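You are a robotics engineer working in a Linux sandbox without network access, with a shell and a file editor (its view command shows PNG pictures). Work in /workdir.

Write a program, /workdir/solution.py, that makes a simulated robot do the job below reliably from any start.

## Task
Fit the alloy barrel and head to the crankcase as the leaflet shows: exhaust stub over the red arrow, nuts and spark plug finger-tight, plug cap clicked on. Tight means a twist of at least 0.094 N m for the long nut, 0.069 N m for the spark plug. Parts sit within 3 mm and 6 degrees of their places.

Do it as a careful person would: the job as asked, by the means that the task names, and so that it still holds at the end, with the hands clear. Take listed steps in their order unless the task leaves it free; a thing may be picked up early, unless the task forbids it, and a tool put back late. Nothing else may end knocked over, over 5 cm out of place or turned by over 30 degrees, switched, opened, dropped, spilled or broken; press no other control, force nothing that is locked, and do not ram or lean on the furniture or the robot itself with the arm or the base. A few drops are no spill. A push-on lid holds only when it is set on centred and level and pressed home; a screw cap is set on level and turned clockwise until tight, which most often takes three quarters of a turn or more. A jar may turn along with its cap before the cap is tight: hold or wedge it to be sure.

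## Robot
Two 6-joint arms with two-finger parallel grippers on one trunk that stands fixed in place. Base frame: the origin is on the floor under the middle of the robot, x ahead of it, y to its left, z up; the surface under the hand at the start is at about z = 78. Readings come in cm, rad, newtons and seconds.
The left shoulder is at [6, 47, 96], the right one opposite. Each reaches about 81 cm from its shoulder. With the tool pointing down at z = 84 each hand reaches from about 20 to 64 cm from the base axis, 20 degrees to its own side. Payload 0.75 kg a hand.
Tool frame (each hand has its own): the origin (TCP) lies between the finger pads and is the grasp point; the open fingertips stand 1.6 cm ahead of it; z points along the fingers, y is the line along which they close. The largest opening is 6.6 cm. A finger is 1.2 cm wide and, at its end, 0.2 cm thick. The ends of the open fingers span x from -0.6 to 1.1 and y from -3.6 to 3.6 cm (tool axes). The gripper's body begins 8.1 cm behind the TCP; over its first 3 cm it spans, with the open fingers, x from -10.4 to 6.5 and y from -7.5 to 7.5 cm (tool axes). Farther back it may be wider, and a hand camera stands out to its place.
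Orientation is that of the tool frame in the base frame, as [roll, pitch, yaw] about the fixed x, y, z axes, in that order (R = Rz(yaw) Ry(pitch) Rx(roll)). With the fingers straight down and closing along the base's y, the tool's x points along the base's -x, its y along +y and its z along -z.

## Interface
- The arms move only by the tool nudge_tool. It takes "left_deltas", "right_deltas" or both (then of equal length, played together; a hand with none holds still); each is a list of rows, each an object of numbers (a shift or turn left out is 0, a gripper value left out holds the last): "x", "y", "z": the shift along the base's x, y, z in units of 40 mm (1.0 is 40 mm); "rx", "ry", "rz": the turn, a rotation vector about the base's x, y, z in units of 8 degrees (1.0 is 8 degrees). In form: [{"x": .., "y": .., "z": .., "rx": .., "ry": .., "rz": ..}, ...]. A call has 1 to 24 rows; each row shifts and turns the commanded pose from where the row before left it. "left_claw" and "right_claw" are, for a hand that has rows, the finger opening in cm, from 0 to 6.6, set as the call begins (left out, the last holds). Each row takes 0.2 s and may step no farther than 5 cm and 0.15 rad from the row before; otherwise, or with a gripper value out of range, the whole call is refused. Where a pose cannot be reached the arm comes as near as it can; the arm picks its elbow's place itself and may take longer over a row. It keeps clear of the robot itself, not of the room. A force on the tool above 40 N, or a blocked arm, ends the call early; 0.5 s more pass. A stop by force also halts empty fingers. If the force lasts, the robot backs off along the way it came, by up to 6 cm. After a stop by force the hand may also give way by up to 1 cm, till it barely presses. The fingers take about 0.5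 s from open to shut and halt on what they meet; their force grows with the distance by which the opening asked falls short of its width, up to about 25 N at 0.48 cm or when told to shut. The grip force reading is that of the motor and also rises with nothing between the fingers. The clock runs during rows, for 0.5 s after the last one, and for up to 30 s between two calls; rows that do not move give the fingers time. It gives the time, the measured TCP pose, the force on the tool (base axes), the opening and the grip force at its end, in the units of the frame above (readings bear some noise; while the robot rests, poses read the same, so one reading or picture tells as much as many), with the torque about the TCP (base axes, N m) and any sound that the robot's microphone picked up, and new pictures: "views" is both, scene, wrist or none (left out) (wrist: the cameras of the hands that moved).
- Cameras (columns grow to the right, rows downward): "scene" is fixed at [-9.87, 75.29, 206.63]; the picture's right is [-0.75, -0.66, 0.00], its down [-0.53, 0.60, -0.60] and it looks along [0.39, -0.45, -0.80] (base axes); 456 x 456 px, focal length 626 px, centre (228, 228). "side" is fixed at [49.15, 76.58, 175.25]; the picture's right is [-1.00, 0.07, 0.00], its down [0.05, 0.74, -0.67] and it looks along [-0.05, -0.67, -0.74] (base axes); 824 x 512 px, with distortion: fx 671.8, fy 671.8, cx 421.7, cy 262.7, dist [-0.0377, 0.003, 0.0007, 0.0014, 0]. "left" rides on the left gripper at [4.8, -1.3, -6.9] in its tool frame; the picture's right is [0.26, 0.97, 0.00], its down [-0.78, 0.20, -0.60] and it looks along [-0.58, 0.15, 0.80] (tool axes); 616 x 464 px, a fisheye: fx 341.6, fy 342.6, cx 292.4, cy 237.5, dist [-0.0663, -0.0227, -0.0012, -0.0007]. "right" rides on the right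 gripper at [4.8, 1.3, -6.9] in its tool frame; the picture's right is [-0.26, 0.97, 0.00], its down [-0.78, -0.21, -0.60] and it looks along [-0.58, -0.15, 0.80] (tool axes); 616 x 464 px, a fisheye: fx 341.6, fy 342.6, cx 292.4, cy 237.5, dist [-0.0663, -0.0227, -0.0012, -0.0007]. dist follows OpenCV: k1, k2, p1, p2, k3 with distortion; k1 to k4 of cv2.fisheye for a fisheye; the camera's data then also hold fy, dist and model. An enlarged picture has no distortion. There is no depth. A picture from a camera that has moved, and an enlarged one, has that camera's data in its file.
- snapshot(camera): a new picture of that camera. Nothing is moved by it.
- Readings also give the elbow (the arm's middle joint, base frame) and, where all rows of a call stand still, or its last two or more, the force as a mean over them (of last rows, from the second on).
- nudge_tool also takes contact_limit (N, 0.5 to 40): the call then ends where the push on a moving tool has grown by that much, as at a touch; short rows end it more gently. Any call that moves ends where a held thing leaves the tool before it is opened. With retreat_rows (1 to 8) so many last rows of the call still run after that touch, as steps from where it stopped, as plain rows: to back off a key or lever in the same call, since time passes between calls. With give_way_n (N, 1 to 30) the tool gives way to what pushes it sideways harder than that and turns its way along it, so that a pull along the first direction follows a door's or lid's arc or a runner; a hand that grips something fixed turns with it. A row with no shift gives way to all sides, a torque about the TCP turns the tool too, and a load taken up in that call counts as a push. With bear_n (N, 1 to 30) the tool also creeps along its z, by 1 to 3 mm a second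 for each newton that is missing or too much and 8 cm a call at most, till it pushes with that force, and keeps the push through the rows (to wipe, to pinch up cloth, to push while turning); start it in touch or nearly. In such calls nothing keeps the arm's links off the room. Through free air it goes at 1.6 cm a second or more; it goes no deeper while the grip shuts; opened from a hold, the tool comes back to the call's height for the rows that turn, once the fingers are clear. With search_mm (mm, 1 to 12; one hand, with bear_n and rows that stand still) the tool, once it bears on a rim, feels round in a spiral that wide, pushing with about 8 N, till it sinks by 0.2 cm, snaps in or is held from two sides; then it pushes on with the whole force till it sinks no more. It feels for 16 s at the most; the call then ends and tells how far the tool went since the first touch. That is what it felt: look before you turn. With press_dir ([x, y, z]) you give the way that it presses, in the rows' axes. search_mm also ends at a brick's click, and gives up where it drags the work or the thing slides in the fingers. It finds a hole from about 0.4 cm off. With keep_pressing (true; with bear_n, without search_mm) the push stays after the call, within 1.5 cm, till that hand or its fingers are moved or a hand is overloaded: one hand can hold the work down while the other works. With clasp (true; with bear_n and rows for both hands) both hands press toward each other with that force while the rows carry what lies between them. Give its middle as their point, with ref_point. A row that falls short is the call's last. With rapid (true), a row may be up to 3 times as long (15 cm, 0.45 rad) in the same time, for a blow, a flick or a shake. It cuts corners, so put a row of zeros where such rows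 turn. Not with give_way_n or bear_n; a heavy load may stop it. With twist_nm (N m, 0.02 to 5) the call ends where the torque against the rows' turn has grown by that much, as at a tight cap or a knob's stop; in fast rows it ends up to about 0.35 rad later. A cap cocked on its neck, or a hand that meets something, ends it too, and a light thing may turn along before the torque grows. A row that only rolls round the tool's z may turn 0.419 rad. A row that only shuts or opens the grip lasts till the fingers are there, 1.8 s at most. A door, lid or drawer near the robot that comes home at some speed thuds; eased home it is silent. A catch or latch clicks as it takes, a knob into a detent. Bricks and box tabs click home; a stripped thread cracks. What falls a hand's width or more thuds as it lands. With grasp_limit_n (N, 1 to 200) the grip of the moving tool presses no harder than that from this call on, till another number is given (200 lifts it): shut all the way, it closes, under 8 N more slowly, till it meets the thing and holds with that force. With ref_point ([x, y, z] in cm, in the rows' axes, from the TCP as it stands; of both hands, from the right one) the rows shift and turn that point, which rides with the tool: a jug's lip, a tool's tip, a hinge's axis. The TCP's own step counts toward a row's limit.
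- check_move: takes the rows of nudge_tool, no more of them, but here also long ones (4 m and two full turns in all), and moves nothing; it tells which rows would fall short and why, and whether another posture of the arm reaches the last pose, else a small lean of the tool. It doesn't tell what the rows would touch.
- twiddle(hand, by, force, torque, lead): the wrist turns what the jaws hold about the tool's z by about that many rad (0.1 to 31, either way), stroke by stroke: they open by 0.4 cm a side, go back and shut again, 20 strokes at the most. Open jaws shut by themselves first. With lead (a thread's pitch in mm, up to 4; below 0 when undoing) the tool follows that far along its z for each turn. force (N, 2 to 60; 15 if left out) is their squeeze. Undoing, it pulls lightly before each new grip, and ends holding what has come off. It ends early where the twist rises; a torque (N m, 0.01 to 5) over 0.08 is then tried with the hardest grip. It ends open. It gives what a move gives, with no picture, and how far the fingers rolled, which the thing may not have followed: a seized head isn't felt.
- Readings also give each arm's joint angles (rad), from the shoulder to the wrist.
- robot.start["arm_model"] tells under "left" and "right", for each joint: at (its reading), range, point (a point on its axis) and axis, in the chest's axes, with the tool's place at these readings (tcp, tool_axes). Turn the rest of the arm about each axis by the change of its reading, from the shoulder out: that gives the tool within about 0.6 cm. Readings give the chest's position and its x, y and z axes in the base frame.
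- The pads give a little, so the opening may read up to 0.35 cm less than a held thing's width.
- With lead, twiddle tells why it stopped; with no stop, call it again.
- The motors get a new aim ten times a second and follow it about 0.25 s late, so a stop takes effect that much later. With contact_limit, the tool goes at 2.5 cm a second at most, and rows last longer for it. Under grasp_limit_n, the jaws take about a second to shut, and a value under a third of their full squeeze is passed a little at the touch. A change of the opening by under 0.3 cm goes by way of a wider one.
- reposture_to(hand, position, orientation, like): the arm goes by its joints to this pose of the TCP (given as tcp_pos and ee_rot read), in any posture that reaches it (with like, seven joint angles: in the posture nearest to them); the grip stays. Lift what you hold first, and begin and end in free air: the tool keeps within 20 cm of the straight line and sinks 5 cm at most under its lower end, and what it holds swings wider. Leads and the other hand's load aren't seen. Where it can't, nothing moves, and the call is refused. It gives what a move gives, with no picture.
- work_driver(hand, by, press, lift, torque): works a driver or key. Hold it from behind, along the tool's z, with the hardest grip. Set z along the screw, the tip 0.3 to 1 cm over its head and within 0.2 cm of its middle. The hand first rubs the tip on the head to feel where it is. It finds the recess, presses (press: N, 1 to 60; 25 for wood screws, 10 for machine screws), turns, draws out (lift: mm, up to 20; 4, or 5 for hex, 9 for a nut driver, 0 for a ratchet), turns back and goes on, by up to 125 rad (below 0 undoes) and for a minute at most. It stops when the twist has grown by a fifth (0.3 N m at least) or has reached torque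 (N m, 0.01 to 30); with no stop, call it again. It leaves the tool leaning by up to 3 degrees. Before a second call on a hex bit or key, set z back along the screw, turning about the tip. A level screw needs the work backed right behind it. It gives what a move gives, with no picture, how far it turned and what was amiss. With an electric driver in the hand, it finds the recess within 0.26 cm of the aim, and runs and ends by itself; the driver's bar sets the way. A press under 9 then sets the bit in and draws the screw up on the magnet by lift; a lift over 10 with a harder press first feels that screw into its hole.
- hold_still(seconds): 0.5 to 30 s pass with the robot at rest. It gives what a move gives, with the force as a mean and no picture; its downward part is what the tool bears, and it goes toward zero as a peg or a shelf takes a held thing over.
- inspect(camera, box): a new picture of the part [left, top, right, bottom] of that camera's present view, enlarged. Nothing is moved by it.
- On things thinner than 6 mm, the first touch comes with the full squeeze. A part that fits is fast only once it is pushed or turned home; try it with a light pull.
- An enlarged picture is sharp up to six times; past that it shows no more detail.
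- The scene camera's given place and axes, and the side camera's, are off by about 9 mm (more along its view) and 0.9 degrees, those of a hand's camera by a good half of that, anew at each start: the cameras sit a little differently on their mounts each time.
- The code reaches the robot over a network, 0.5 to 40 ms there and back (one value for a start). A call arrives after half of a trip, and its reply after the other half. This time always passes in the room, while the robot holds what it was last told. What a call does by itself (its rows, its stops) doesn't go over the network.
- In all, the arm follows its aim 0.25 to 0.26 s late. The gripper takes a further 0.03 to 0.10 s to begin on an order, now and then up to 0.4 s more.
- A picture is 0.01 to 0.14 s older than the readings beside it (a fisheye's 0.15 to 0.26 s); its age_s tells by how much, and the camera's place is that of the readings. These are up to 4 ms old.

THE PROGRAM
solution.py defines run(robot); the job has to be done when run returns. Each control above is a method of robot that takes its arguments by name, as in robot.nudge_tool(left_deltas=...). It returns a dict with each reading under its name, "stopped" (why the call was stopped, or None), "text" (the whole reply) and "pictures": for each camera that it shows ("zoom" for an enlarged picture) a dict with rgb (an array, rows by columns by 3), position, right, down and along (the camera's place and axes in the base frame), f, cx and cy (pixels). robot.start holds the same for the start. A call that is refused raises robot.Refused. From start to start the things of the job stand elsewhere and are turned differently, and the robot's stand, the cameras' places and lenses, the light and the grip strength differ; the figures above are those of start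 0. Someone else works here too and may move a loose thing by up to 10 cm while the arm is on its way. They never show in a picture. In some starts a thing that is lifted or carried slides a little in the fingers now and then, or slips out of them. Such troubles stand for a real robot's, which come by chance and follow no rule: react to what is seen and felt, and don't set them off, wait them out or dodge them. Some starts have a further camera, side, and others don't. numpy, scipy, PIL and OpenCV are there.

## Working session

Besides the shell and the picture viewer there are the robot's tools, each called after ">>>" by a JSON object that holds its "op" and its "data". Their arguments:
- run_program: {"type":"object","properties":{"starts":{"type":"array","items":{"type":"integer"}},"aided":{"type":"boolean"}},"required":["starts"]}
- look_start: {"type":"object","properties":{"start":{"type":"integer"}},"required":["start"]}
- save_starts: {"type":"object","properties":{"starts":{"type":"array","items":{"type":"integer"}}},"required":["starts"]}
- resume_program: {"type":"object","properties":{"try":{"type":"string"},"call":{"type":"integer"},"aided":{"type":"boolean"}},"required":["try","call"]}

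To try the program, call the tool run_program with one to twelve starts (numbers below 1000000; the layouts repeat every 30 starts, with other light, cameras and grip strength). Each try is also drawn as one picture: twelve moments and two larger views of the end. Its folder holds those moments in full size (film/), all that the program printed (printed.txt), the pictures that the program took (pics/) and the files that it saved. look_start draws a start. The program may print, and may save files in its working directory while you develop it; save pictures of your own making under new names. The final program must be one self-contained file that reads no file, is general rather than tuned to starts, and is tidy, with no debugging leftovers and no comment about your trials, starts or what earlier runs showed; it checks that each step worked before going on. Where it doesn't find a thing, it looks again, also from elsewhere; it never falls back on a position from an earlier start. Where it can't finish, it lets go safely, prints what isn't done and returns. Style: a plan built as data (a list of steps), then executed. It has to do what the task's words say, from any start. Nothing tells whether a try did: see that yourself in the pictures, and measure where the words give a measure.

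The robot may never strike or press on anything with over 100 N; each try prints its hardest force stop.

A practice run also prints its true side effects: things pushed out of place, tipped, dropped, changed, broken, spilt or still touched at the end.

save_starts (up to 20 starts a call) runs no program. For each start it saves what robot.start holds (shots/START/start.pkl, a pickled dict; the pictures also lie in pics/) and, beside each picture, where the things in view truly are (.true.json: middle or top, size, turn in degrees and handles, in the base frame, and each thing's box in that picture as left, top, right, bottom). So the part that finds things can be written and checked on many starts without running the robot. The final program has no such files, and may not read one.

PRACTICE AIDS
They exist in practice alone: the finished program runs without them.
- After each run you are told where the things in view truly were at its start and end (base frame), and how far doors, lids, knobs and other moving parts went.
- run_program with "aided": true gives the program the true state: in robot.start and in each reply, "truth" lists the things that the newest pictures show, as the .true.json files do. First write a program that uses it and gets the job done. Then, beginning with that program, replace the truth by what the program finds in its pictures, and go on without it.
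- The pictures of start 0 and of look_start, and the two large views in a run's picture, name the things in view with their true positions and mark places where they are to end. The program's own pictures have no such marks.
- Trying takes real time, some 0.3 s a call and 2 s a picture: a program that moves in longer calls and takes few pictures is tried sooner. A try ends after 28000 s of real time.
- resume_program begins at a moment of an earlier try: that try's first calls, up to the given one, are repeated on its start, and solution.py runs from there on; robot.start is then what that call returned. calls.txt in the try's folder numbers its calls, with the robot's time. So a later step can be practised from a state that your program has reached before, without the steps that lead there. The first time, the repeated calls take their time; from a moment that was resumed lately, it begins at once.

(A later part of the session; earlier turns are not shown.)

```bash
cd /workdir && cat src/i_sight.py
```

```text
# ---------------------------------------------------------------- looking

SWEEP = 17.0            # radius of the patch of table that one picture searches
LIKELY = np.array([50.0, 0, BOARD_TOP])     # the middle of where the arms can work


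class Sight:
    """Finds things with the hands' cameras, and measures where they are."""

    def __init__(self, scene):
        self.scene = scene
        self.calibration = Calibration(scene.arms)
        self.woods = {}                                 # arm -> the board's tint in its camera
        self.postures = {arm: [arm.q] for arm in scene.arms}    # those calibrated so far

    def screens(self, eye, point, radius, *but):
        """The shapes and poses of what may stand between an eye and a ball round a point."""
        placed = [(thing.kind, thing.pose) for thing in self.scene.standing(self.scene.board, *but)]
        placed += [(arm.held.kind, arm.tool() @ arm.grip) for arm in self.scene.arms
                   if arm.held and arm.held not in but]
        sight = np.linspace(eye, point, 25)
        screens = [(kind.shape, pose) for kind, pose in placed
                   if norm(sight - apply(pose, kind.middle), axis=1).min() < kind.size + radius]
        if self.scene.board.pose is not None:
            screens.append((WORKPLACE.shape, shift(0, 0, -0.3) @ self.scene.board.pose))
        return screens

    def viewpoints(self, arm, point, near, far, count=12, roll=1.0):
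        """Some free postures from which an arm's camera looks down on a point, past the fingers."""
        gaze, found = unit([-0.34, 0.12 * arm.outward, 0.94]), []
        for *angles, distance in self.scene.chance.uniform([-0.4, -roll, -0.5, near],
                                                           [1.2, roll, 0.5, far], (2500, 4)):
            pose = arm.leaning(point, *angles)
            if pose[2, :3] @ gaze < -0.66:
                q = arm.solve(pose @ shift(-arm.eye()[:3, 3] - gaze * distance))
                if (q is not None and abs(q[3]) < 1.2 and q[4] > 0.5 and arm.tool(q)[2, 3] > BOARD_TOP + 11
                        and self.scene.clearance(arm, q) > 3):
                    found.append(q)
                    if len(found) == count:
                        break
        return found

    def in_view(self, arm, q, points, *but):
        """Which of the points a posture would show in one picture."""
        tool, middle = arm.tool(q), points.mean(axis=0)
        eye = (tool @ arm.eye())[:3, 3]
        shown = norm(np.cross(points - middle, unit(middle - eye)), axis=1) < SWEEP
        for shape, pose in self.screens(eye, middle, SWEEP, *but) + [(fingers(arm.opening), tool)]:
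            shown &= ~shape.hides(apply(inv(pose), points), apply(inv(pose), eye), grow=0.2)
        return shown

    def face(self, arm, points, near, far, *but):
        """Takes a camera to where it sees most of these points; tells which they are."""
        postures = self.viewpoints(arm, points.mean(axis=0), near, far)
        if not postures:
            return np.zeros(len(points), bool)
        self.scene.go(arm, max(postures, key=lambda q: self.in_view(arm, q, points, *but).mean()
                               - 0.04 * norm(q - arm.q)))
        return self.in_view(arm, arm.q, points, *but)

    def nearest_arm(self, point):
        return min(self.scene.arms, key=lambda arm: norm(point - arm.shoulder) + 4 * arm.outward)

    # -- finding

    def ground(self):
        """Points all over where things may be."""
        if self.scene.board.pose is None:
            return level_grid((30, -45), (72, 45), 3, BOARD_TOP).reshape(-1, 3)
        points = level_grid((-17, -69), (23, 47), 3, 0.3).reshape(-1, 3)
        return apply(self.scene.board.pose, points[WORKPLACE.shape.gap(points + EZ * 2) > 0.4])

    def search(self, wanted, arm=None, slop=0.0, rounds=3):
        """Looks the table over, from where they were last and from new sides, till all are found."""
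        for round_number in range(rounds):
            unseen = self.ground()
            for _ in range(16):
                missing = [thing for thing in wanted if thing.pose is None]
                if not missing or len(unseen) == 0:
                    break
                focus = LIKELY - 40 * EY if missing[0].last is None else missing[0].last
                patches = norm(unseen - unseen[:, None], axis=2) < SWEEP - 2
                patch = np.flatnonzero(patches[np.argmax(patches @ np.exp(-norm(unseen - focus, axis=1) / 30))])
                looker = arm or self.nearest_arm(unseen[patch].mean(axis=0))
                shown = self.face(looker, unseen[patch], 34, 46)
                view = looker.look(unseen[patch].mean(axis=0), SWEEP + 2) if shown.any() else None
                if view:
                    self.identify(looker, view, missing, slop, round_number > 0)
                unseen = np.delete(unseen, patch[shown] if shown.mean() > 0.2 else patch, axis=0)

    def find(self, wanted, arm=None, slop=0.0):
        self.search(wanted, arm, slop)
        for thing in wanted:
            if thing.pose is None:
                raise Setback(f"the {thing.kind.name} is nowhere to be seen")

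    def unexplained(self, arm, view, colour):
        """The pixels of a colour that lie on the free part of the table and on no known thing."""
        wood, board = self.woods[arm], self.scene.board.pose
        mask = coloured(view, wood, colour)
        known = view.screens + [(thing.kind.shape, thing.pose)
                                for thing in self.scene.standing(self.scene.board)]
        solids = [apply(pose, solid) for shape, pose in known for solid in shape.solids]
        if board is not None:
            solids += [apply(board, solid) for solid in FIXTURES.solids if solid[:, 2].max() > 2]
            mask &= covered(view, [apply(board, at_height(rectangle(21.5, 60, centre=(2.5, -11)), 0))])
            if colour == "metal":
                mask &= (covered(view, [apply(board, at_height(rectangle(*BOARD_HALF - 0.7), 0))])
                         | (tints(view)[..., 2] > wood[2] - 0.25))
        return mask & (cv2.dilate(covered(view, solids).astype(np.uint8), np.ones((13, 13))) == 0)

    def identify(self, arm, view, missing, slop, thorough):
        """Looks at each patch of a picture that might be a missing thing, and goes nearer when in doubt."""
        doubtful = []
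        for kind in sorted({thing.kind for thing in missing}, key=lambda kind: -kind.size):
            for point in blobs(view, self.unexplained(arm, view, kind.colour), kind)[:6]:
                fit = self.examine(arm, missing, kind, point, slop, thorough, False)
                if fit and merit(fit) > (0.3 if thorough else 0.45):
                    doubtful.append((-merit(fit), kind, apply(fit.pose, min(1, 2 / kind.height) * kind.middle)))
        for _, kind, point in sorted(doubtful, key=lambda entry: entry[0]):
            if self.unaccounted(missing, kind, point + EZ, point):
                looker = arm if slop else self.nearest_arm(point)
                self.face(looker, point + at_height(ring(kind.radius, 8), 0.3), 22 + kind.size, 36 + kind.size)
                self.examine(looker, missing, kind, point, slop, True, True)

    def unaccounted(self, missing, kind, eye, point):
        """A missing thing of a kind, unless a known one lies on the line of sight to a point."""
        known = [other.middle() for other in self.scene.standing() if other.kind is kind]
        if any(norm(np.cross(point - middle, unit(point - eye))) < 1.2 for middle in known):
            return None
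        return next((thing for thing in missing if thing.kind is kind and thing.pose is None), None)

    def examine(self, arm, missing, kind, point, slop, thorough, near):
        """Notes a missing thing's pose if an enlarged picture of a point shows it; else gives the best fit."""
        thing = self.unaccounted(missing, kind, (arm.tool() @ arm.eye())[:3, 3], point)
        view = thing and arm.look(point + EZ * 6 * (kind is CRANKCASE), 1.2 * kind.size + 1)
        if view is None:
            return None
        screens = self.screens(view.pose[:3, 3], point, kind.size)
        inside = np.inf if self.scene.board.pose is None else self.scene.inside_board(point)
        levels = [BOARD_TOP] * int(inside > -kind.size) + [TABLE] * int(inside < 2.5 - kind.foot)
        levels += [BOARD_TOP + RISER_HEIGHT] * int(kind in GASKETS and not slop)
        fit = level = recognise(view, kind, point, levels, slop, screens)
        if merit(level) < 0.85 and (abs(inside) < kind.size + 1 or thorough):
            leaning = recognise(view, kind, point, levels, slop, screens, leaning=True)
            fit = leaning if merit(leaning) > merit(level) + 0.1 else level
        rival = {BARREL: HEAD, HEAD: BARREL}.get(kind)
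        if rival and merit(recognise(view, rival, point, levels, slop, screens)) > merit(fit):
            return None
        if not (self.convinces(arm, view, kind, fit) and (near or fit is level)):
            return fit
        thing.pose = fit.pose if slop else self.scene.settled(kind, fit.pose)
        return None

    def convinces(self, arm, view, kind, fit):
        """Whether most of a fitted thing is in view, lies on edges and has its colour."""
        whole = len(kind.shape.outline(apply(inv(fit.pose), view.pose[:3, 3]))[0])
        patch = covered(view, [apply(fit.pose, solid) for solid in kind.shape.solids])
        return (merit(fit) > kind.fair and fit.count > 0.5 * whole
                and coloured(view, self.woods[arm], kind.colour)[patch].mean() > 0.15)

    def find_arrow(self, arm):
        """Turns the crankcase's pose, which looks alike after half a turn, so that -y is the arrow's side."""
        engine = self.scene.engine
        for side in (-1, 1) * 3:
            patch = apply(engine.pose, at_height(ring(0.3, 8, (0, 5.35 * side)), PLATE_TOP + 0.25))
            view = arm.look(patch, 3) if self.face(arm, patch, 28, 42).all() else None
            for colour, arrow_side in (("red", side), ("blue", -side)) if view else ():
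                if from_above(view, coloured(view, self.woods[arm], colour), patch[None]).mean() > 0.7:
                    engine.pose = engine.pose @ turn(EZ * np.pi * (arrow_side > 0))
                    return
        raise Setback("the red arrow is not to be seen")

    # -- measuring

    def refit(self, arm, thing, poses, prior, reach, level=True, bare=False):
        """Takes a picture of where a thing should be; gives it, and the fit if that is good. The
        crankcase is fitted with all that is on it, unless it is wanted bare."""
        kind, riders = thing.kind, []
        if thing is self.scene.engine and not bare:
            kind, riders = self.scene.assembly(), self.scene.mounted()
        view = arm.look(apply(poses[0], kind.skin), reach + 0.3)
        if view is None:
            return None, None
        screens = self.screens(view.pose[:3, 3], apply(poses[0], kind.middle), kind.size, thing, *riders)
        fit = refit(view, kind, poses, prior, reach, screens, level)
        return view, fit if merit(fit) > kind.fair - 0.08 else None

    def relocate(self, arm, thing, poses, settled, reach):
        """Finds a standing thing anew near one of some poses; tells whether it could."""
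        _, fit = self.refit(arm, thing, poses, resting_doubt(thing.kind, poses[0], 0.1, settled), reach)
        if fit:
            thing.pose = self.scene.settled(thing.kind, fit.pose)
        return fit is not None

    def measure(self, arm, thing, reach=1.0):
        """Tells whether a thing is still about in its place, and notes where exactly."""
        pose = thing.pose
        twists = [0, 10, -10, 25, -25] if thing.kind.period or tilt_of(pose) > 0.3 else [0]
        return self.relocate(arm, thing, [spun(pose, twist * DEG, thing.middle()) for twist in twists],
                             self.scene.settled(thing.kind, pose) is not pose, reach)

    def follow_engine(self, arm):
        """Looks from farther off where the engine stands now."""
        engine = self.scene.engine
        for reach in (1.0, 5.0, 11.0, 11.0):
            self.face(arm, apply(engine.pose, CRANKCASE.skin), 30 + reach, 40 + reach, engine, *self.scene.mounted())
            if self.measure(arm, engine, reach):
                return
        if self.scene.mounted():
            raise Setback("the engine is not to be seen")
        engine.lose()

    def measure_grip(self, arm):
        """Finds how a thing sits in the fingers; tells whether it could."""
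        pinch = shift(0.2, 0, TIP - 0.2)
        poses = [arm.tool() @ pinch @ turn(EY * pitch * DEG) @ inv(pinch) @ arm.grip
                 for pitch in (0, 10, -10, 22, -22, 38, -38)]
        prior = doubt(LYING @ arm.grip, 0.4, 5, 8, 0.15, apply(inv(arm.grip), pinch[:3, 3]))
        _, fit = self.refit(arm, arm.held, poses, prior, 0.8, level=False)
        if fit:
            arm.grip = inv(arm.tool()) @ fit.pose
        return fit is not None

    # -- calibrating

    def sight_fingers(self, arm):
        """Learns how the camera sits on the hand from how it sees the fingers."""
        for opening in (2.0, 6.0):
            arm.jaws(opening)
            view, shape, fits = arm.look(apply(arm.tool(), [0.4, 0, 1]), 4.5), fingers(arm.opening), []
            view.pose, view.screens = arm.eye(), []
            for depth in (-1, -0.5, 0, 0.5, 1):
                pose, _ = slide_onto(view, shape, shift(depth * view.pose[:3, 2]), 1.6, 0.06)
                fit = fit_shape([view], shape, pose, doubt(pose, 0.5, 0.6), 0.2)
                fits.append(fit_shape([view], shape, fit.pose, doubt(pose, 0.5, 0.6), 0.06))
            if max(map(merit, fits)) < 0.68:
                return False
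            self.calibration.note(arm, view, max(fits, key=merit))
            self.calibration.solve()
        return True

    def sight_mark(self, arm, thing):
        """Learns from how a thing looks from a posture unlike the earlier ones; tells whether it was seen."""
        done, calibration = self.postures[arm], self.calibration
        postures = self.viewpoints(arm, apply(thing.pose, 0.6 * thing.kind.middle), 26, 45, 40, roll=2.9)
        if not postures:
            return False
        self.scene.go(arm, max(postures, key=lambda q: norm((q - done) * [3, 3, 3, 1.5, 1.5, 1], axis=1).min()))
        reach = 5.0 if len(done) < 5 or not calibration.has_seen(arm, thing) else 1.5
        poses = [thing.pose @ pose_of(self.scene.chance.normal(0, [0.4] * 3 + [2 * DEG] * 3) * min(k, 1))
                 for k in range(6)]
        view, fit = self.refit(arm, thing, poses, doubt(thing.pose, 2, 5), reach, level=False)
        if fit and merit(fit) > thing.kind.fair and fit.count > 80:
            done.append(arm.q)
            calibration.note(arm, view, fit, thing)
            calibration.solve()
        return fit is not None

    def overview(self, arm):
        """A wide picture of an arm's half of the table."""
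        middle = LIKELY + [-3, 13 * arm.outward - 4, 0]
        self.face(arm, middle + at_height(ring(12, 12), 0), 44, 52)
        view = arm.look(middle, 32)
        if view is None:
            raise Setback("the table is out of view")
        self.woods[arm] = wood_tint(view)
        return view

    def calibrate(self):
        """Learns the errors of both arms' readings, and finds the board."""
        scene = self.scene
        gaskets = [thing for thing in scene.parts if thing.kind in GASKETS]
        right, left = scene.arms
        for arm, marks, shared in ((left, gaskets, []), (right, [scene.engine], gaskets[:1])):
            arm.jaws(FULL_OPENING)
            self.identify(arm, self.overview(arm), [mark for mark in marks if mark.pose is None], 3.0, False)
            self.find(marks, arm, slop=3.0)
            fingers_seen = self.sight_fingers(arm)
            for number in range(24):
                count = len(self.postures[arm])
                if count > 10 and fingers_seen:
                    break
                choice = marks + shared * (count > 5)
                mark = choice[number % len(choice)]
                if not self.sight_mark(arm, mark) and not self.sight_mark(arm, mark) and mark in marks:
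                    mark.lose()
                    self.calibration.marks.pop(mark, None)
                    self.find([mark], arm, slop=3.0)
                fingers_seen = fingers_seen or self.sight_fingers(arm)
            else:
                raise Setback(f"the {arm.side} arm's errors could not be learnt")
        views = [self.overview(arm) for arm in scene.arms]
        scene.board.pose = find_board(views, [self.woods[arm] for arm in scene.arms])
        if scene.board.pose is None:
            raise Setback("the parts board is not to be seen")
```

```bash
cd /workdir && cat src/j_hands.py
```

```text
# ---------------------------------------------------------------- handling

CLEAR = 2.5             # how far the fingers, or a load, rise above what they leave
SWING = 0.025           # rad that the crankcase turns per cm drawn, for each cm of lever
NEAR = 47.3             # from the right shoulder: as far as the hand can work upright on the engine


def strain(q):
    """How awkward a posture is: stretched out, near the wrist's straight line, or much twisted."""
    return (2 * max(0, 0.85 - q[2]) + 2 * max(0, 0.6 - q[4]) + 0.3 * abs(q[3]) + 0.05 * abs(q[5])
            + 2 * max(0, abs(q[5]) - 2.5))


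def rise_over(kind, pose, tool):
    """How far the tool must rise from a grasp to be clear of the thing."""
    top = apply(pose, kind.skin)[:, 2].max()
    return top - apply(tool, EZ * TIP)[2] + CLEAR


def foot_gaps(poses, points):
    """The distances of points from the crankcase's foot, for each of its poses."""
    local = np.array([apply(inv(pose), points)[:, :2] for pose in poses])
    return norm(np.maximum(np.abs(local) - FOOT_HALF, 0), axis=2)


def towed(pose, stud, goals):
    """The poses, a centimetre apart, through which the crankcase goes when drawn toward these goals."""
    poses = [pose]
    for goal in goals:
        while norm(goal[:2] - pose[:2, 3]) > 0.6 and len(poses) < 60:
            step, pivot = unit((goal - pose[:3, 3]) * [1, 1, 0]), apply(pose, stud)
            pose = shift(step) @ spun(pose, SWING * np.cross(pivot - pose[:3, 3], step)[2], pivot)
            poses.append(pose)
    return poses


class Hands:
    """Picks things up, puts them down, and draws the crankcase along."""

    def __init__(self, scene, sight):
        self.scene, self.sight = scene, sight
        self.right = scene.arms[0]
        self.lane = []          # the poses through which the crankcase is still to go

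    # -- planning

    def grasps(self, arm, thing, pose, use=TO_CARRY, also=()):
        """The pinches by which an arm can take a thing at a pose, the best first."""
        scene, kind = self.scene, thing.kind
        things = (scene.standing() if thing is scene.engine else scene.standing(thing)) + list(also)
        loose = [other for other in things if other not in (scene.board, thing)]
        numbers = np.flatnonzero(kind.pinches.use >= use)
        tools = pose @ kind.pinches.pose[numbers]
        wrists = tools[:, :3, 3] - HAND_LENGTH * tools[:, :3, 2] - arm.shoulder
        slants = np.abs(tools[:, 2, 1])
        costs = kind.pinches.cost[numbers] + 2 * (tools[:, 2, 2] + slants)
        likely = (tools[:, 2, 2] < -0.5) & (slants < 0.52) & (norm(wrists, axis=1) < 61.5)
        order = np.argsort(np.where(likely, costs, np.inf), kind="stable")[:likely.sum()]
        for batch in np.split(order, range(40, len(order), 40)):
            ranked = []
            for k in batch[scene.might_fit(arm, tools[batch], kind.pinches.opening[numbers[batch]], things)]:
                pinch, q = kind.holds[numbers[k]], arm.solve(tools[k])
                if q is not None:
                    tight = max(0, 1.2 - scene.clearance(arm, q, pinch.opening, None, loose))
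                    ranked.append((costs[k] + strain(q) + 2 * tight, k, pinch))
            for _, k, pinch in sorted(ranked):
                if scene.reach(arm, tools[k], rise_over(kind, pose, tools[k]), pinch.opening, things) is not None:
                    yield pinch

    def gettable(self, thing, also=()):
        return any(next(self.grasps(arm, thing, thing.pose, also=also), None) for arm in self.scene.arms)

    def finished(self):
        """The engine as it will stand in the end."""
        return Thing(ENGINE, self.lane[-1] if self.lane else self.scene.engine.pose)

    def spots(self, arm, thing):
        """Free places where an arm could leave a thing for the right hand, the best first."""
        scene, kind = self.scene, thing.kind
        local = level_grid((-12, -63), (12.1, 24), 1.0, 0.0).reshape(-1, 3)
        inside = (BOARD_HALF - np.abs(local[:, :2])).min(axis=1)
        local[inside < 0, 2] = TABLE - BOARD_TOP
        local = local[((inside > kind.foot + 0.5) | (inside < -kind.radius - 1.5))
                      & (FIXTURES.gap(local) > kind.foot + 0.7)]
        if kind in GASKETS:
            local = np.r_[local, at_height(np.reshape(RISERS, (2, 2, 2)).mean(axis=1), RISER_HEIGHT)]
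        points = apply(scene.board.pose, local)
        reach, from_left = (norm((points - other.shoulder)[:, :2], axis=1) for other in scene.arms)
        room = foot_gaps([scene.engine.pose] + self.lane, points).min(axis=0)
        for other in scene.standing(thing, scene.board, scene.engine):
            outline = apply(other.pose, other.kind.skin)[:, :2]
            room = np.minimum(room, cKDTree(outline).query(points[:, :2])[0])
        room -= min(kind.radius, 6)
        costs = (0.03 * norm(points - thing.middle(), axis=1) + 0.3 * np.maximum(0, 5 - room)
                 + 0.1 * np.maximum(0, -6 - local[:, 0]) + 0.1 * np.maximum(0, reach - 52)
                 + 0.3 * np.maximum(0, 15 - norm((points - self.finished().middle())[:, :2], axis=1))
                 - 1.2 * (local[:, 2] > 0))
        if arm is self.right:
            free = (room > 1.5) & (reach > 30) & (reach < 66)
            costs += 0.2 * np.maximum(0, 82 - from_left)
        else:
            free = (room > 1.5) & (from_left < 75) & (reach < 72)
            costs += 0.3 * np.maximum(0, np.maximum(reach, from_left) - 64)
        if kind in (BARREL, HEAD):
            costs += 0.15 * (local[:, 1] - local[:, 0])
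        return points[free][np.argsort(costs[free])]

    def placing(self, arm, thing, grip, opening, spots, rest, use):
        """A pose at one of these spots in which an arm can put a thing down, and from which the right
        hand can take it for a use; None if there is none."""
        scene, things = self.scene, self.scene.standing(thing)
        for spot in spots if (rest @ inv(grip))[2, 2] < -0.55 else ():
            yaws = np.arange(0, 360, 15) * DEG if tilt_of(rest) < 1 else (
                self.right.bearing(spot) + np.arange(-130, -40, 20) * DEG)
            poses = [flat(*spot, yaw) @ rest for yaw in yaws]
            ranked = [(strain(q), k) for k, q in enumerate(arm.solve(pose @ inv(grip)) for pose in poses)
                      if q is not None]
            for pose in [poses[k] for _, k in sorted(ranked)[:6]]:
                tool = shift(0, 0, 0.6) @ pose @ inv(grip)
                if (scene.reach(arm, tool, rise_over(thing.kind, pose, tool), opening, things) is not None
                        and next(self.grasps(self.right, thing, pose, use, [self.finished()]), None)):
                    return pose
        return None

    def setting(self, arm, thing, choice):
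        """A pinch among these, and a pose at which the thing can be put down with it: upright if
        that can be done, else lying with its top toward the right shoulder."""
        spots, rests = self.spots(arm, thing), thing.kind.rests
        aims = [(rests[0], TO_MOUNT), (rests[0], TO_STAND)] + [(rest, TO_STAND) for rest in rests[1:]]
        for aim, batch, pinch in itertools.product(aims, (spots[:8:2], spots[8:50:3], spots[50:250:8]), choice):
            pose = self.placing(arm, thing, pinch.grip, pinch.opening, batch, *aim)
            if pose is not None:
                return pinch, pose
        return None, None

    # -- doing

    def pick(self, arm, thing, pinch):
        """Closes the fingers on a thing, after a look from just above it."""
        planned = thing.pose
        rise = rise_over(thing.kind, planned, planned @ pinch.pose)
        arm.jaws(pinch.opening)
        self.scene.go(arm, arm.solve(shift(0, 0, rise) @ planned @ pinch.pose))
        if not self.sight.measure(arm, thing):
            thing.lose()
            raise Setback(f"the {thing.kind.name} is not where it was")
        grasp = thing.pose @ pinch.pose
        arm.poise(shift(0, 0, rise - CLEAR + 0.5) @ grasp, 0.12, EZ * TIP)
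        if arm.sink(grasp[2, 3]) > 0.5:
            arm.lift(rise)
            raise Setback(f"the fingers do not get down round the {thing.kind.name}")
        if pinch.use == TO_MOUNT:
            arm.settle(grasp, 0.08, EZ * TIP, tries=6)
        grip = inv(arm.tool()) @ grasp @ pinch.grip
        arm.jaws(0)
        if not -0.45 < arm.opening - pinch.width < 0.55:
            arm.jaws(pinch.opening)
            arm.lift(rise)
            raise Setback(f"the fingers missed the {thing.kind.name}")
        centring = (inv(arm.tool()) @ grasp @ shift(EZ * TIP))[1, 3]
        arm.held, arm.grip, arm.pinch = thing, shift(0, -centring, 0) @ grip, pinch
        thing.rest_on(None)
        self.sight.calibration.marks.clear()

    def take(self, arm, thing, pinch):
        self.pick(arm, thing, pinch)
        goal = shift(0, 0, CLEAR + 1.5) @ arm.tool()
        arm.straight(goal, 5.0)
        self.scene.back_off(arm)
        self.check_grip(arm)

    def has_lost(self, arm):
        """Notes, and tells, whether the load has left the fingers."""
        thing = arm.held
        if arm.opening < max(0.4, 0.5 * arm.pinch.width) and thing is not self.scene.engine:
            thing.pose, arm.held = arm.tool() @ arm.grip, None
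            thing.lose()
        return arm.held is None

    def check_grip(self, arm):
        """Makes sure that the load is still in the fingers, and sees how it sits there."""
        name = arm.held.kind.name
        if self.has_lost(arm):
            raise Setback(f"the {name} slipped out of the fingers")
        return self.sight.measure_grip(arm)

    def let_go(self, arm, opening):
        arm.held.pose, arm.held = arm.tool() @ arm.grip, None
        arm.jaws(opening)

    def release(self, arm):
        """Opens the fingers and draws them off upward."""
        above = shift(0, 0, rise_over(arm.held.kind, arm.tool() @ arm.grip, arm.tool())) @ arm.tool()
        self.let_go(arm, arm.pinch.opening)
        arm.straight(above, 5.0)

    def put_down(self, arm):
        """Sets the load down at a free place near the right arm."""
        thing = arm.held
        _, pose = self.setting(arm, thing, [arm.pinch._replace(grip=arm.grip)])
        if pose is None:
            raise Setback(f"there is no place to put the {thing.kind.name} down")
        self.scene.go(arm, arm.solve(shift(0, 0, CLEAR + 0.5) @ pose @ inv(arm.grip), 0.05))
        self.check_grip(arm)
        tool = pose @ inv(arm.grip)
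        arm.poise(shift(0, 0, 1) @ tool, 0.3, tries=4)
        arm.sink(tool[2, 3] - 0.15, 5.0)
        self.release(arm)
        thing.pose = pose
        if not self.sight.measure(arm, thing):
            thing.lose()

    def shift_over(self, thing):
        """Takes a thing with either hand, and puts it down within the right arm's reach. Where that
        cannot be done, it moves something that crowds the thing, or the place that both hands reach."""
        scene = self.scene
        crowded = scene.board.pose[:3, 3] * [0.95, 0, 1] if self.gettable(thing) else thing.middle()
        others = [other for other in scene.standing(scene.board, scene.engine, thing)
                  if other.carrier is None and norm(other.middle() - crowded) < 13 + other.kind.radius]
        for mover in [thing] + sorted(others, key=lambda other: norm(other.middle() - crowded)):
            arms = sorted(scene.arms, key=lambda arm: norm(mover.middle() - arm.shoulder) + 5 * arm.outward)
            for use, arm in itertools.product((TO_STAND, TO_CARRY), arms):
                unlike = {}
                for pinch in itertools.islice(self.grasps(arm, mover, mover.pose, use), 80):
                    unlike.setdefault(tuple((pinch.grip[:3, 2] * 8).round()), pinch)
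                pinch, _ = self.setting(arm, mover, list(unlike.values()))
                if pinch:
                    self.take(arm, mover, pinch)
                    return self.put_down(arm)
        raise Setback(f"neither hand can get at the {thing.kind.name}")

    def fetch(self, thing, usable):
        """Gets a thing into the right hand with a usable grip, moving it about first if need be."""
        for _ in range(10):
            for arm in self.scene.arms:
                if arm is self.right and arm.held is thing and usable(arm.grip, arm.pinch):
                    return
                if arm.held:
                    self.put_down(arm)
            self.sight.find([thing])
            pinch = next((pinch for pinch in self.grasps(self.right, thing, thing.pose, TO_MOUNT)
                          if usable(pinch.grip, pinch)), None)
            if pinch:
                self.take(self.right, thing, pinch)
            else:
                self.shift_over(thing)
        raise Setback(f"the {thing.kind.name} will not sit well in the fingers")

    # -- the crankcase, which is too heavy to lift

    def leading_stud(self, goal):
        """The stud, in the crankcase's frame, that best faces both a goal and the right arm."""
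        back = inv(self.scene.engine.pose)
        heading = unit(apply(back, [goal, self.right.shoulder])[:, :2]).sum(axis=0)
        return np.r_[STUDS[np.argmax(STUDS @ heading)], DECK]

    def within_reach(self):
        return norm((self.scene.engine.middle() - self.right.shoulder)[:2]) < NEAR

    def lanes(self):
        """Ways that bring the crankcase near the right arm, past the board's pegs, with their costs."""
        scene, start = self.scene, self.scene.engine.pose
        fixtures = apply(scene.board.pose, np.concatenate(FIXTURES.solids[:len(PEGS + RISERS)]))
        here = scene.on_board(start[:3, 3])
        if self.within_reach():
            yield 4 * max(0, 7 - scene.inside_board(start[:3, 3])), [start]
        for local in level_grid((-7.5, -25.5), (6.1, 0), 1.5, 0.0).reshape(-1, 3):
            goal = apply(scene.board.pose, local)
            if not 36 < norm((goal - self.right.shoulder)[:2]) < NEAR - 1.2 or norm(local - here) < 1.5:
                continue
            for bend in (0, 0.6):
                goals = [apply(scene.board.pose, here + bend * (local - here) * [0.3, 1, 0]), goal]
                poses = towed(start, self.leading_stud(np.mean(goals, axis=0)), goals)
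                gaps = foot_gaps(poses, fixtures)
                tight = np.maximum(0, np.minimum(gaps[0], 2.5) - gaps.min(axis=0)).max()
                yield len(poses) + 20 * tight + 4 * max(0, 9.5 - scene.inside_board(goal)), poses

    def plan_lane(self):
        """Chooses the crankcase's way; gives the things that it would sweep along or shut in."""
        scene, engine = self.scene, self.scene.engine
        start, parts, options = engine.pose, scene.standing(scene.board, engine), []
        stuck = [thing for thing in parts if not self.gettable(thing)]
        for cost, poses in self.lanes():
            gaps = [foot_gaps(poses, apply(thing.pose, thing.kind.skin)).min(axis=1) for thing in parts]
            swept = [thing for thing, gap in zip(parts, gaps)
                     if gap.min() < min(gap[0] - 0.3, 1.5 + 0.25 * thing.kind.height) or gap[-1] <= 0]
            options.append((cost + sum(30 if thing in stuck else 6 for thing in swept), poses, swept))
        best = (np.inf, [], [])
        for cost, poses, swept in sorted(options, key=lambda option: option[0])[:60]:
            if cost < best[0]:
                engine.pose = poses[-1]
                cost += 60 * sum(not self.gettable(thing) for thing in stuck)
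                best = min(best, (cost, poses, swept), key=lambda option: option[0])
        engine.pose, self.lane = start, best[1]
        if not self.lane:
            raise Setback("the board has no place within the right arm's reach")
        return [thing for thing in parts if thing not in stuck
                and (thing in best[2] or not self.gettable(thing, [self.finished()]))]

    def tow(self):
        """Draws the crankcase by a stud, one stroke along its lane."""
        scene, arm, engine = self.scene, self.right, self.scene.engine
        for length in (9, 5, 3):
            poses = self.lane[:length + 1]
            stud = self.leading_stud(poses[-1][:3, 3])
            track = np.array([apply(pose, stud) - apply(poses[0], stud) for pose in poses[1:]])
            for pinch in self.grasps(arm, engine, engine.pose):
                path = [arm.solve(shift(way) @ engine.pose @ pinch.pose) for way in track]
                if norm(pinch.pose[:2, 3] - stud[:2]) < 2 and all(
                        q is not None and scene.clearance(arm, q, things=scene.standing(engine)) > 0.5 for q in path):
                    return self.stroke(pinch, stud, track, yaw_of(poses[-1] @ inv(poses[0])))
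        raise Setback("no stud of the crankcase can be reached")

    def stroke(self, pinch, stud, track, swing):
        """Draws a stud along a track, bearing some of the weight, and more where the foot catches."""
        arm, engine = self.right, self.scene.engine
        self.pick(arm, engine, pinch)
        lead, start = arm.lead(), arm.tool()
        try:
            arm.lift(0.8, 3.0)
            for way in track:
                gone = (arm.tool() - start)[:3, 3]
                up = -0.3 if gone[2] > 0.3 else 0.3 * (norm(arm.force[:2]) > 21 and arm.force[2] > -13)
                arm.straight(shift(*(way - gone)[:2], up) @ arm.tool(), 3.0)
            arm.ease(lead)
        finally:
            self.release(arm)
            pivot = apply(engine.pose, stud)
            level = flat(*pivot, yaw_of(engine.pose) + swing) @ shift(-stud)
            poses = [spun(level, angle * DEG, pivot) for angle in sorted(range(-42, 43, 7), key=abs)]
            if not self.sight.relocate(arm, engine, poses, False, 1.5):
                engine.lose()

    def draw_near(self):
        """Brings the crankcase to where the right hand can work on it from straight above."""
        for _ in range(24):
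            self.sight.find([self.scene.engine] + [part for part in self.scene.parts if part.last is not None])
            in_the_way = self.plan_lane()
            if in_the_way:
                self.shift_over(max(in_the_way, key=lambda thing: thing.kind.size))
            elif len(self.lane) > 1:
                self.tow()
            else:
                self.lane = []
                return
        raise Setback("the crankcase does not come within reach")
```

```bash
cd /workdir && cat src/k_job.py; cat exp/dev.py; cat exp/r1.py
```

```text
# ---------------------------------------------------------------- fitting the parts

# A part's place: the kind of thing that it goes on and its pose there; how far above that the two
# first meet, and at what height in the part; how far above it the fingers let go.
Seat = collections.namedtuple("Seat", "kind base pose entry mouth release")

# A way to turn a part: the fingertips' height over its seat and its width there, the twist (N m) that
# ends it, the angle of a stroke, and the most strokes that it is given.
Twirl = collections.namedtuple("Twirl", "height width twist stroke strokes")

ATTEMPTS = 8            # at each step


class Job:
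    """The steps of the job; each one can be taken up again from where it has got to."""

    def __init__(self, robot):
        self.robot = robot
        self.right, self.left = Arm(robot, "right"), Arm(robot, "left")
        self.scene = Scene([self.right, self.left])
        self.sight = Sight(self.scene)
        self.hands = Hands(self.scene, self.sight)
        self.site = None        # where the crankcase has been drawn to

    def calibrate(self):
        for arm in self.scene.arms:
            arm.follow([np.r_[arm.q[0], self.scene.home(arm)[1:5], arm.q[5]]])
        self.sight.calibrate()

    def survey(self):
        """Finds the parts; a small one that is hidden now is looked for again when its turn comes."""
        self.sight.search(self.scene.parts, rounds=1)
        self.sight.find([part for part in self.scene.parts if part.kind.radius > 2])
        self.scene.surveyed = True
        self.sight.search(self.scene.parts, rounds=2)

    def draw_near(self):
        self.hands.draw_near()
        self.right.jaws(FULL_OPENING)
        self.sight.calibration.marks.clear()
        self.sight.find_arrow(self.right)
        for _ in range(5):
            self.sight.sight_mark(self.right, self.scene.engine)
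        self.site = self.scene.engine.pose

    def recover(self):
        """After a setback: notes what is lost, frees the hands, and sees whether the engine has moved."""
        scene, engine = self.scene, self.scene.engine
        for arm in scene.arms:
            arm.stay(3)
            thing = None if arm.held and self.hands.has_lost(arm) else arm.held
            if thing is engine or thing and thing.seat and self.gap(thing.seat, arm.tool() @ arm.grip) is not None:
                self.hands.release(arm)
                thing.rest_on(thing.seat and self.base_of(thing.seat))
            elif thing is None and arm.shut:
                arm.jaws(arm.opening + 1.0)
            scene.back_off(arm)
        if scene.surveyed and engine.pose is not None:
            self.sight.follow_engine(self.right)
            if self.site is not None and not scene.mounted() and (
                    engine.pose is None or apart(self.site, engine.pose)[0] > 1):
                self.draw_near()

    def stand_back(self):
        """Puts down what the hands hold, and takes them away from the work."""
        for arm in self.scene.arms:
            if arm.held:
                self.hands.put_down(arm)
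            self.scene.back_off(arm)
            self.scene.park(arm)

    def attempt(self, name, action, *arguments):
        """Carries out one step, and takes it up again after setbacks; tells whether it was done."""
        for number in range(ATTEMPTS):
            try:
                if number:
                    self.recover()
                action(self, *arguments)
                return True
            except (Setback, self.robot.Refused) as setback:
                print(f"Setback in '{name}': {setback}")
        return False

    def base_of(self, seat):
        return next(thing for thing in [self.scene.engine] + self.scene.parts if thing.kind is seat.base)

    def part_for(self, seat):
        """The part meant for a seat; of several alike, the nearest that is still free."""
        parts = [thing for thing in self.scene.parts if thing.kind is seat.kind]
        if not any(thing.seat is seat for thing in parts):
            min((thing for thing in parts if thing.seat is None), key=lambda thing: np.inf if thing.pose is None
                else norm(thing.middle() - self.right.shoulder)).seat = seat
        return next(thing for thing in parts if thing.seat is seat)

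    def way_in(self, seat, grip, pinch):
        """Of the turns at which a part fits its seat, the one that suits a grip best; None if none does."""
        scene, ways = self.scene, []
        place = self.base_of(seat).pose @ seat.pose
        for yaw in np.arange(0, 6.2, seat.kind.period if seat.kind.radius > 2 else np.pi / 6):
            tool = place @ flat(0, 0, seat.release + 0.2, yaw) @ inv(grip)
            q = scene.reach(self.right, tool, seat.entry - seat.release + CLEAR, pinch.width + 0.6,
                            scene.standing(self.part_for(seat)))
            if q is not None and pinch.use == TO_MOUNT:
                ways.append((strain(q), yaw))
        return turn(EZ * min(ways)[1]) if ways else None

    def gap(self, seat, pose=None):
        """How far above its seat a part is, if it is started on it; else None."""
        pose = self.part_for(seat).pose if pose is None else pose
        if pose is None or self.base_of(seat).pose is None:
            return None
        local = inv(self.base_of(seat).pose @ seat.pose) @ pose
        twist = wrap(yaw_of(local), seat.kind.period) if seat.kind.radius > 2 else 0
        on = norm(local[:2, 3]) < 0.45 and tilt_of(local) < 12 * DEG and abs(twist) < 6 * DEG
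        return local[2, 3] if on and -0.6 < local[2, 3] < seat.entry - 0.25 else None

    def look_at_seat(self, seat):
        """Looks for a part on or over its seat, from other sides if need be."""
        arm, part, base = self.right, self.part_for(seat), self.base_of(seat)
        place = base.pose @ seat.pose
        yaws = (0, 20, 40) if seat.kind.period == 60 * DEG else (0,)
        poses = [place @ flat(0, 0, z, yaw * DEG)
                 for z in np.linspace(0, seat.entry, int(seat.entry / 1.2) + 2) for yaw in yaws]
        for attempt in range(3):
            if attempt:
                self.sight.face(arm, apply(place, seat.kind.skin), 20, 30, part)
            _, fit = self.sight.refit(arm, part, poses, doubt(place, 0.3, 4, 10, 0.6), 0.5)
            if fit:
                part.pose = fit.pose
                part.rest_on(base)
                return
        part.lose()

    def locate(self, base):
        """Measures anew where the engine is, and then the thing on it that the next part goes on."""
        engine = self.scene.engine
        _, fit = self.sight.refit(self.right, engine, [engine.pose], doubt(engine.pose, 0.2, 0.3), 0.5)
        if not fit:
            raise Setback("the engine is not where it was")
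        engine.pose = fit.pose
        if self.scene.mounted():
            prior = doubt(base.pose, 0.1, 0.1, height=0.01, about=2 * base.kind.middle)
            _, fit = self.sight.refit(self.right, base, [base.pose], prior, 0.15, bare=True)
            if fit and apart(fit.pose, base.pose)[0] < 0.3:
                base.pose = fit.pose

    def insert(self, seat):
        """Lines the part in the right hand up with its seat, and lowers it till it is on."""
        arm, base = self.right, self.base_of(seat)
        way = self.way_in(seat, arm.grip, arm.pinch)

        def aim(lift):
            return base.pose @ seat.pose @ shift(0, 0, lift) @ way @ inv(arm.grip)

        self.scene.go(arm, arm.solve(aim(seat.entry + CLEAR), 0.05))
        for _ in range(4):
            arm.sounds.clear()
            self.hands.check_grip(arm)
            self.locate(base)
            arm.poise(aim(seat.entry + 0.4), 0.05, apply(arm.grip, EZ * seat.mouth), 16)
            if arm.sink(aim(max(seat.entry - 1.0, seat.release))[2, 3]) < min(0.5, seat.entry - seat.release - 0.2):
                return arm.sink(aim(seat.release)[2, 3], 12.0)
            arm.straight(aim(seat.entry + 1.5))
        raise Setback(f"the {seat.kind.name} does not go on")

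    def sits(self, seat, within):
        gap = self.gap(seat)
        return gap is not None and gap < within

    def start_on(self, seat, within):
        """Gets a part onto its seat, where the fingers still hold it, unless it is this near to it already."""
        part = self.part_for(seat)
        if part.pose is None and part.last is not None and norm((part.last - self.scene.engine.middle())[:2]) < 8:
            self.look_at_seat(seat)
        if self.right.held is part or not self.sits(seat, within):
            self.hands.fetch(part, lambda grip, pinch: self.way_in(seat, grip, pinch) is not None)
            self.insert(seat)

    def confirm(self, seat, within=0.3):
        """Lets go of a part, and makes sure that it sits on its seat."""
        if self.right.held:
            self.hands.release(self.right)
        self.look_at_seat(seat)
        if not self.sits(seat, within):
            raise Setback(f"the {seat.kind.name} is not on its seat")

    def slide_on(self, seat):
        """Puts a part on the studs. A gasket that hangs on them is taken down by the next part."""
        within = seat.entry if seat.kind in GASKETS else 0.3
        self.start_on(seat, within)
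        self.confirm(seat, within)

    def click_on(self, seat):
        arm = self.right
        self.start_on(seat, 0.3 if arm.heard("snap") else -1)
        for push in (12.0, 17.0, 22.0):
            if not arm.heard("snap"):
                arm.sink(arm.tool()[2, 3] - 1.0, push)
        self.confirm(seat)
        if not arm.heard("snap"):
            raise Setback(f"the {seat.kind.name} has not clicked")

    def wind(self, seat, twirl):
        """Turns a part clockwise, stroke by stroke, till it twice resists with a twist; tells whether it did."""
        arm, opening, stops = self.right, twirl.width + 1.0, 0
        rise = seat.kind.height - twirl.height + CLEAR

        def grasp(lift, tool):
            place = self.base_of(seat).pose @ seat.pose @ shift(0, 0, twirl.height + lift)
            return frame(place[:3, 3], -place[:3, 2], tool[:3, 0]) @ shift(-PAD)

        if arm.held:
            self.hands.let_go(arm, opening)
            arm.straight(grasp(0, arm.tool()))
        else:
            arm.jaws(opening)
            self.scene.go(arm, arm.solve(grasp(rise, arm.leaning(self.scene.engine.middle(), 0, -FLAT)), 0.05))
            self.locate(self.base_of(seat))
            arm.poise(grasp(rise - CLEAR + 1, arm.tool()), 0.15, PAD)
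            arm.sink(grasp(0, arm.tool())[2, 3])
        for _ in range(twirl.strokes):
            arm.roll(-twirl.stroke / 2 - arm.q[5], 0.36, 0.25)
            arm.settle(grasp(0, arm.tool()), 0.1, PAD, 4)
            arm.jaws(0)
            if arm.opening < 0.5:
                raise Setback(f"the fingers do not find the {seat.kind.name} on its thread")
            end = arm.q[5] + twirl.stroke
            while stops < 2 and end - arm.q[5] > 0.6:
                start = arm.q[5]
                stopped = arm.roll(end - start, 0.1 if stops else twirl.stroke / 15.5, twirl.twist)
                stops = stopped * (1 + stops * (arm.q[5] - start < 0.6))
            arm.jaws(opening)
            if stops == 2:
                break
        arm.lift(rise, 5.0)
        return stops == 2

    def screw_on(self, seat, twirl):
        self.start_on(seat, seat.entry)
        self.wind(seat, twirl)
        self.confirm(seat)

    def tighten(self, seat, twirl):
        if not self.wind(seat, twirl):
            raise Setback(f"the {seat.kind.name} does not come tight")


FLAT = np.pi / 3
NUT_SEATS = [Seat(NUT, CRANKCASE, shift(*stud, 19.0), 1.1, 0, 0.5) for stud in STUDS[[0, 2, 1, 3]]]
PLUG_SEAT = Seat(PLUG, HEAD, shift(0, 0, 0.6), 1.2, 0, 0.3)
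PLAN = [
    ("learn the errors of the arms", Job.calibrate),
    ("find the parts", Job.survey),
    ("draw the crankcase within reach", Job.draw_near),
    ("fit the base gasket", Job.slide_on, Seat(BASE_GASKET, CRANKCASE, shift(0, 0, 10.8), 9.3, 0, 5.8)),
    ("fit the barrel", Job.slide_on, Seat(BARREL, CRANKCASE, shift(0, 0, 9.7), 9.2, 1.2, 0)),
    ("fit the head gasket", Job.slide_on, Seat(HEAD_GASKET, CRANKCASE, shift(0, 0, 17.7), 2.4, 0, 0.8)),
    ("fit the head", Job.slide_on, Seat(HEAD, CRANKCASE, shift(0, 0, 17.8), 2.3, 0, 0)),
    *[("run a long nut down", Job.screw_on, seat, Twirl(2.3, 1.4, 0.1, 5 * FLAT, 7)) for seat in NUT_SEATS],
    *[("tighten a long nut", Job.tighten, seat, Twirl(2.3, 1.4, twist, 2 * FLAT, 5))
      for twist in (0.09, 0.22) for seat in NUT_SEATS],
    ("screw the spark plug in", Job.screw_on, PLUG_SEAT, Twirl(3.5, 1.0, 0.1, 5 * FLAT, 7)),
    ("tighten the spark plug", Job.tighten, PLUG_SEAT, Twirl(2.2, 1.6, 0.18, 2 * FLAT, 5)),
    ("click the plug cap on", Job.click_on, Seat(CAP, PLUG, shift(0, 0, 3.2), 3.2, 0, 0)),
    ("take the hands clear", Job.stand_back),
]


def run(robot):
    job = Job(robot)
    for number, step in enumerate(PLAN):
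        if not job.attempt(*step):
            job.attempt(*PLAN[-1])
            print("Not done:", "; ".join(name for name, *_ in PLAN[number:-1]))
            return
    print("The top end is fitted.")
import pickle,os,time,glob,traceback
np.set_printoptions(suppress=True,linewidth=200,precision=2)
class Proxy:
    def __init__(s,r): s.r=r;s.n=0;s.start=r.start;s.Refused=r.Refused;s.truth=r.start.get('truth',[]);s.t=r.start['t']
    def __getattr__(s,k):
        def f(**a):
            if time.time()-T0>LIMIT+300: raise RuntimeError('time')
            s.n+=1;o=getattr(s.r,k)(**a);s.t=o.get('t',s.t)
            if o.get('truth') and k=='inspect': s.truth=o['truth']
            tx=[l for l in o['text'].split('\n') if l and not l.startswith(('left_','right_','t:','chest','truth'))] if k not in('inspect','snapshot') else []
            if (o.get('stopped') and 'torque grew' not in o['stopped']) or k not in('nudge_tool','inspect','snapshot') or any('joints allow' not in l and 'stopped' not in l for l in tx): log(' ',k,{x:y for x,y in a.items() if 'deltas' not in x},'|'.join(l for l in tx if 'joints allow' not in l)[:600])
            return o
        return f
LOGF=open('log.txt','w')
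def log(*a): print(f'[{P.n} {P.t:.0f}s]',*a,file=LOGF,flush=True)
def pp(kind,T): return f'{apply(T,kind.middle)} y{yaw_of(T)/DEG:.1f} t{tilt_of(T)/DEG:.1f}'
def tru(kind,T):
    c=[t for t in P.truth if t['name']==kind.name]
    if not c: return ''
    t=min(c,key=lambda t:norm(t['centre']-apply(T,kind.middle)));return f"| true {t['centre']} y{t.get('yaw')} t{t.get('tilt')} z{t.get('foot_top_z')}"
def keep(view,items,tag,**more):
    img=view.rgb.copy()
    for sh,po in items:
        for p in view.outline(sh,po)[1]: cv2.circle(img,tuple(np.round(p*16).astype(int)),16,(255,0,255),-1,cv2.LINE_AA,4)
    cv2.putText(img,f'{P.n} {tag}',(5,22),0,.7,(255,255,0),2);cv2.imwrite(f'o_{P.n:04d}.jpg',img[...,::-1])
    pickle.dump((dict(n=P.n,jpg=cv2.imencode('.jpg',view.rgb,[cv2.IMWRITE_JPEG_QUALITY,97,cv2.IMWRITE_JPEG_SAMPLING_FACTOR,cv2.IMWRITE_JPEG_SAMPLING_FACTOR_444])[1],f=view.f,cx=view.centre[0]+.5,cy=view.centre[1]+.5,pose=view.pose,tag=tag,fit=[po for _,po in items],truth=P.truth,**more)),VIEWS);VIEWS.flush()
VIEWS=open('views.pkl','wb');LAST={}
def patch(cls,name):
    old=getattr(cls,name)
    def deco(f): setattr(cls,name,lambda *a,**k:f(old,*a,**k))
    return deco
_refit=refit
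def refit(*a,**k):
    LAST['kind']=a[1];LAST['screens']=a[5];LAST['fit']=_refit(*a,**k);return LAST['fit']
@patch(Sight,'refit')
def _(old,s,arm,thing,poses,*a,**k):
    v,f=old(s,arm,thing,poses,*a,**k)
    if v is None: log('   refit',thing.kind.name,'out of view');return v,f
    g=LAST['fit'];held=arm.held is thing;K=thing.kind;R=arm.tool()[:3,:3] if held else np.eye(3)
    keep(v,[(LAST['kind'].shape,g.pose)],f'{K.name} {merit(g):.2f}',kind=K.name,tool=arm.tool(),w=arm.opening,held=held,start=poses[0])
    log('   grip' if held else '   refit',arm.side[0],K.name,f'm{merit(g):.2f} n{g.count}','' if f else 'BAD','d',(apply(g.pose,K.middle)-apply(poses[0],K.middle))@R,(turn_of(g.pose@inv(poses[0]))@R/DEG).round(1),pp(K,g.pose),tru(K,g.pose),f'w{arm.opening}' if held else '')
    return v,f
@patch(Sight,'convinces')
def _(old,s,arm,v,K,g):
    r=old(s,arm,v,K,g);keep(v,[(K.shape,g.pose)],f'? {K.name} {merit(g):.2f} {r}',kind=K.name,tool=arm.tool(),w=arm.opening,wood=s.woods[arm]);log('   examine',arm.side[0],K.name,f'm{merit(g):.2f} n{g.count}',r,pp(K,g.pose),tru(K,g.pose));return r
@patch(Sight,'identify')
def _(old,s,arm,v,missing,*a):
    keep(v,[],'sweep',tool=arm.tool(),w=arm.opening,wood=s.woods[arm],board=s.scene.board.pose);log('  sweep',arm.side[0],v.on_level(v.size/2,79.2)[0],[t.kind.name for t in missing]);return old(s,arm,v,missing,*a)
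@patch(Hands,'pick')
def _(old,s,arm,thing,pinch):
    ck();log(' PICK',arm.side,thing.kind.name,pp(thing.kind,thing.pose),f'lean {180-tilt_of(thing.pose@pinch.pose)/DEG:.0f} use {pinch.use} cost {pinch.cost:.1f}');old(s,arm,thing,pinch);log('   closed',arm.opening,'of',round(pinch.width,2))
@patch(Hands,'release')
def _(old,s,arm,*a):
    log(' RELEASE',arm.held.kind.name,pp(arm.held.kind,arm.tool()@arm.grip),'w',arm.opening,'F',arm.force);return old(s,arm,*a)
@patch(Arm,'settle')
def _(old,s,pose,within=.06,point=(0,0,0),*a,**k):
    n=P.n;r=old(s,pose,within,point,*a,**k);log('   settle',r,P.n-n,apply(s.tool(),point)-apply(pose,point),(turn_of(s.tool()@inv(pose))/DEG).round(1));return r
@patch(Arm,'sink')
def _(old,s,*a,**k):
    T=s.tool();r=old(s,*a,**k);log('   sink left',round(r,2),'moved',(s.tool()-T)[:3,3],(turn_of(s.tool()@inv(T))/DEG).round(1),'F',s.force);return r
@patch(Job,'insert')
def _(old,s,seat,*a):
    ck();log(' INSERT',seat.kind.name);return old(s,seat,*a)
@patch(Sight,'sight_fingers')
def _(old,s,arm):
    r=old(s,arm);log('   fingers',arm.side,r,arm.errors[9:12],arm.errors[12:]/DEG);return r
@patch(Arm,'roll')
def _(old,s,by,*a,**k):
    q=s.q[5];r=old(s,by,*a,**k)
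    if by>0 or s.reply['stopped']: log(f'   roll {q:.2f}>{s.q[5]:.2f}','STOP' if s.reply['stopped'] else '','lag',round(turn_of(inv(link_poses(s.q)[-1])@s.aim)[2]*1000),'Mz',s.reply['right_wrist_torque'][2],'w',s.opening,'tip',round(apply(inv(LAST['job'].scene.engine.pose)@s.tool(),EZ*TIP)[2],2))
    return r
def _ids(): return {**{k.name:k for k in PARTS+[CRANKCASE,WORKPLACE]},'robot':P,**{f'seat{i}':s[2] for i,s in reversed(list(enumerate(PLAN))) if len(s)>2}}
def ck():
    I={id(v):k for k,v in _ids().items()}
    class Pk(pickle.Pickler):
        def persistent_id(s,o): return I.get(id(o)) or ('cls:'+o.__name__ if isinstance(o,type) and globals().get(o.__name__) is o else None)
    with open(f'ck_{P.n:04d}.pkl','wb') as f: Pk(f).dump((LAST['job'],LAST['step'],P.n))
def begin(robot):
    global P
    P=Proxy(robot)
    if robot.start['t']>0:
        I=_ids()
        class Un(pickle.Unpickler):
            def persistent_load(s,k): return globals()[k[4:]] if k.startswith('cls:') else I[k]
        job,step,P.n=Un(open(open('/workdir/resume.txt').read().strip(),'rb')).load()
        if os.path.exists('/workdir/fix.py'): exec(open('/workdir/fix.py').read(),globals(),dict(job=job))
        for a in job.scene.arms:
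            q=a.q
            if 'left_tcp_pos' in robot.start: a.take(robot.start);log('resumed',a.side,(a.q-q)*1000)
    else: job,step=Job(P),0
    for a in job.scene.arms: a.lens={**a.lens,'rgb':a.lens['rgb'][:,:,:0]}
    LAST.update(job=job,step=step);return job,step
def end(): log('cpu',round(time.process_time()))
_print=print
def print(*a,**k):
    if not k: log('!!',*a)
    _print(*a,**k)
@patch(Job,'recover')
def _(old,s):
    ck();log(' RECOVER');return old(s)
def steps(job,first,last,recover=False):
    for i in range(first,last):
        LAST['step']=i;ck();log('STEP',i,PLAN[i][0],'cpu',round(time.process_time()))
        if recover and i==first: job.attempt('recover',Job.recover)
        if not job.attempt(*PLAN[i]): _print('FAILED',i,PLAN[i][0]);return False
        if i==0: log([(a.errors[:6]/DEG).round(1) for a in job.scene.arms],pp(WORKPLACE,job.scene.board.pose))
        if time.time()-T0>LIMIT: _print('TIME',i);return False
    LAST['step']=last;ck();_print('DONE');return True
T0=time.time();LIMIT=6000
ATTEMPTS=5
def run(robot):
    job,step=begin(robot)
    try: steps(job,step,len(PLAN))
    except Exception: log(traceback.format_exc());_print(traceback.format_exc()[-600:])
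    end()
```

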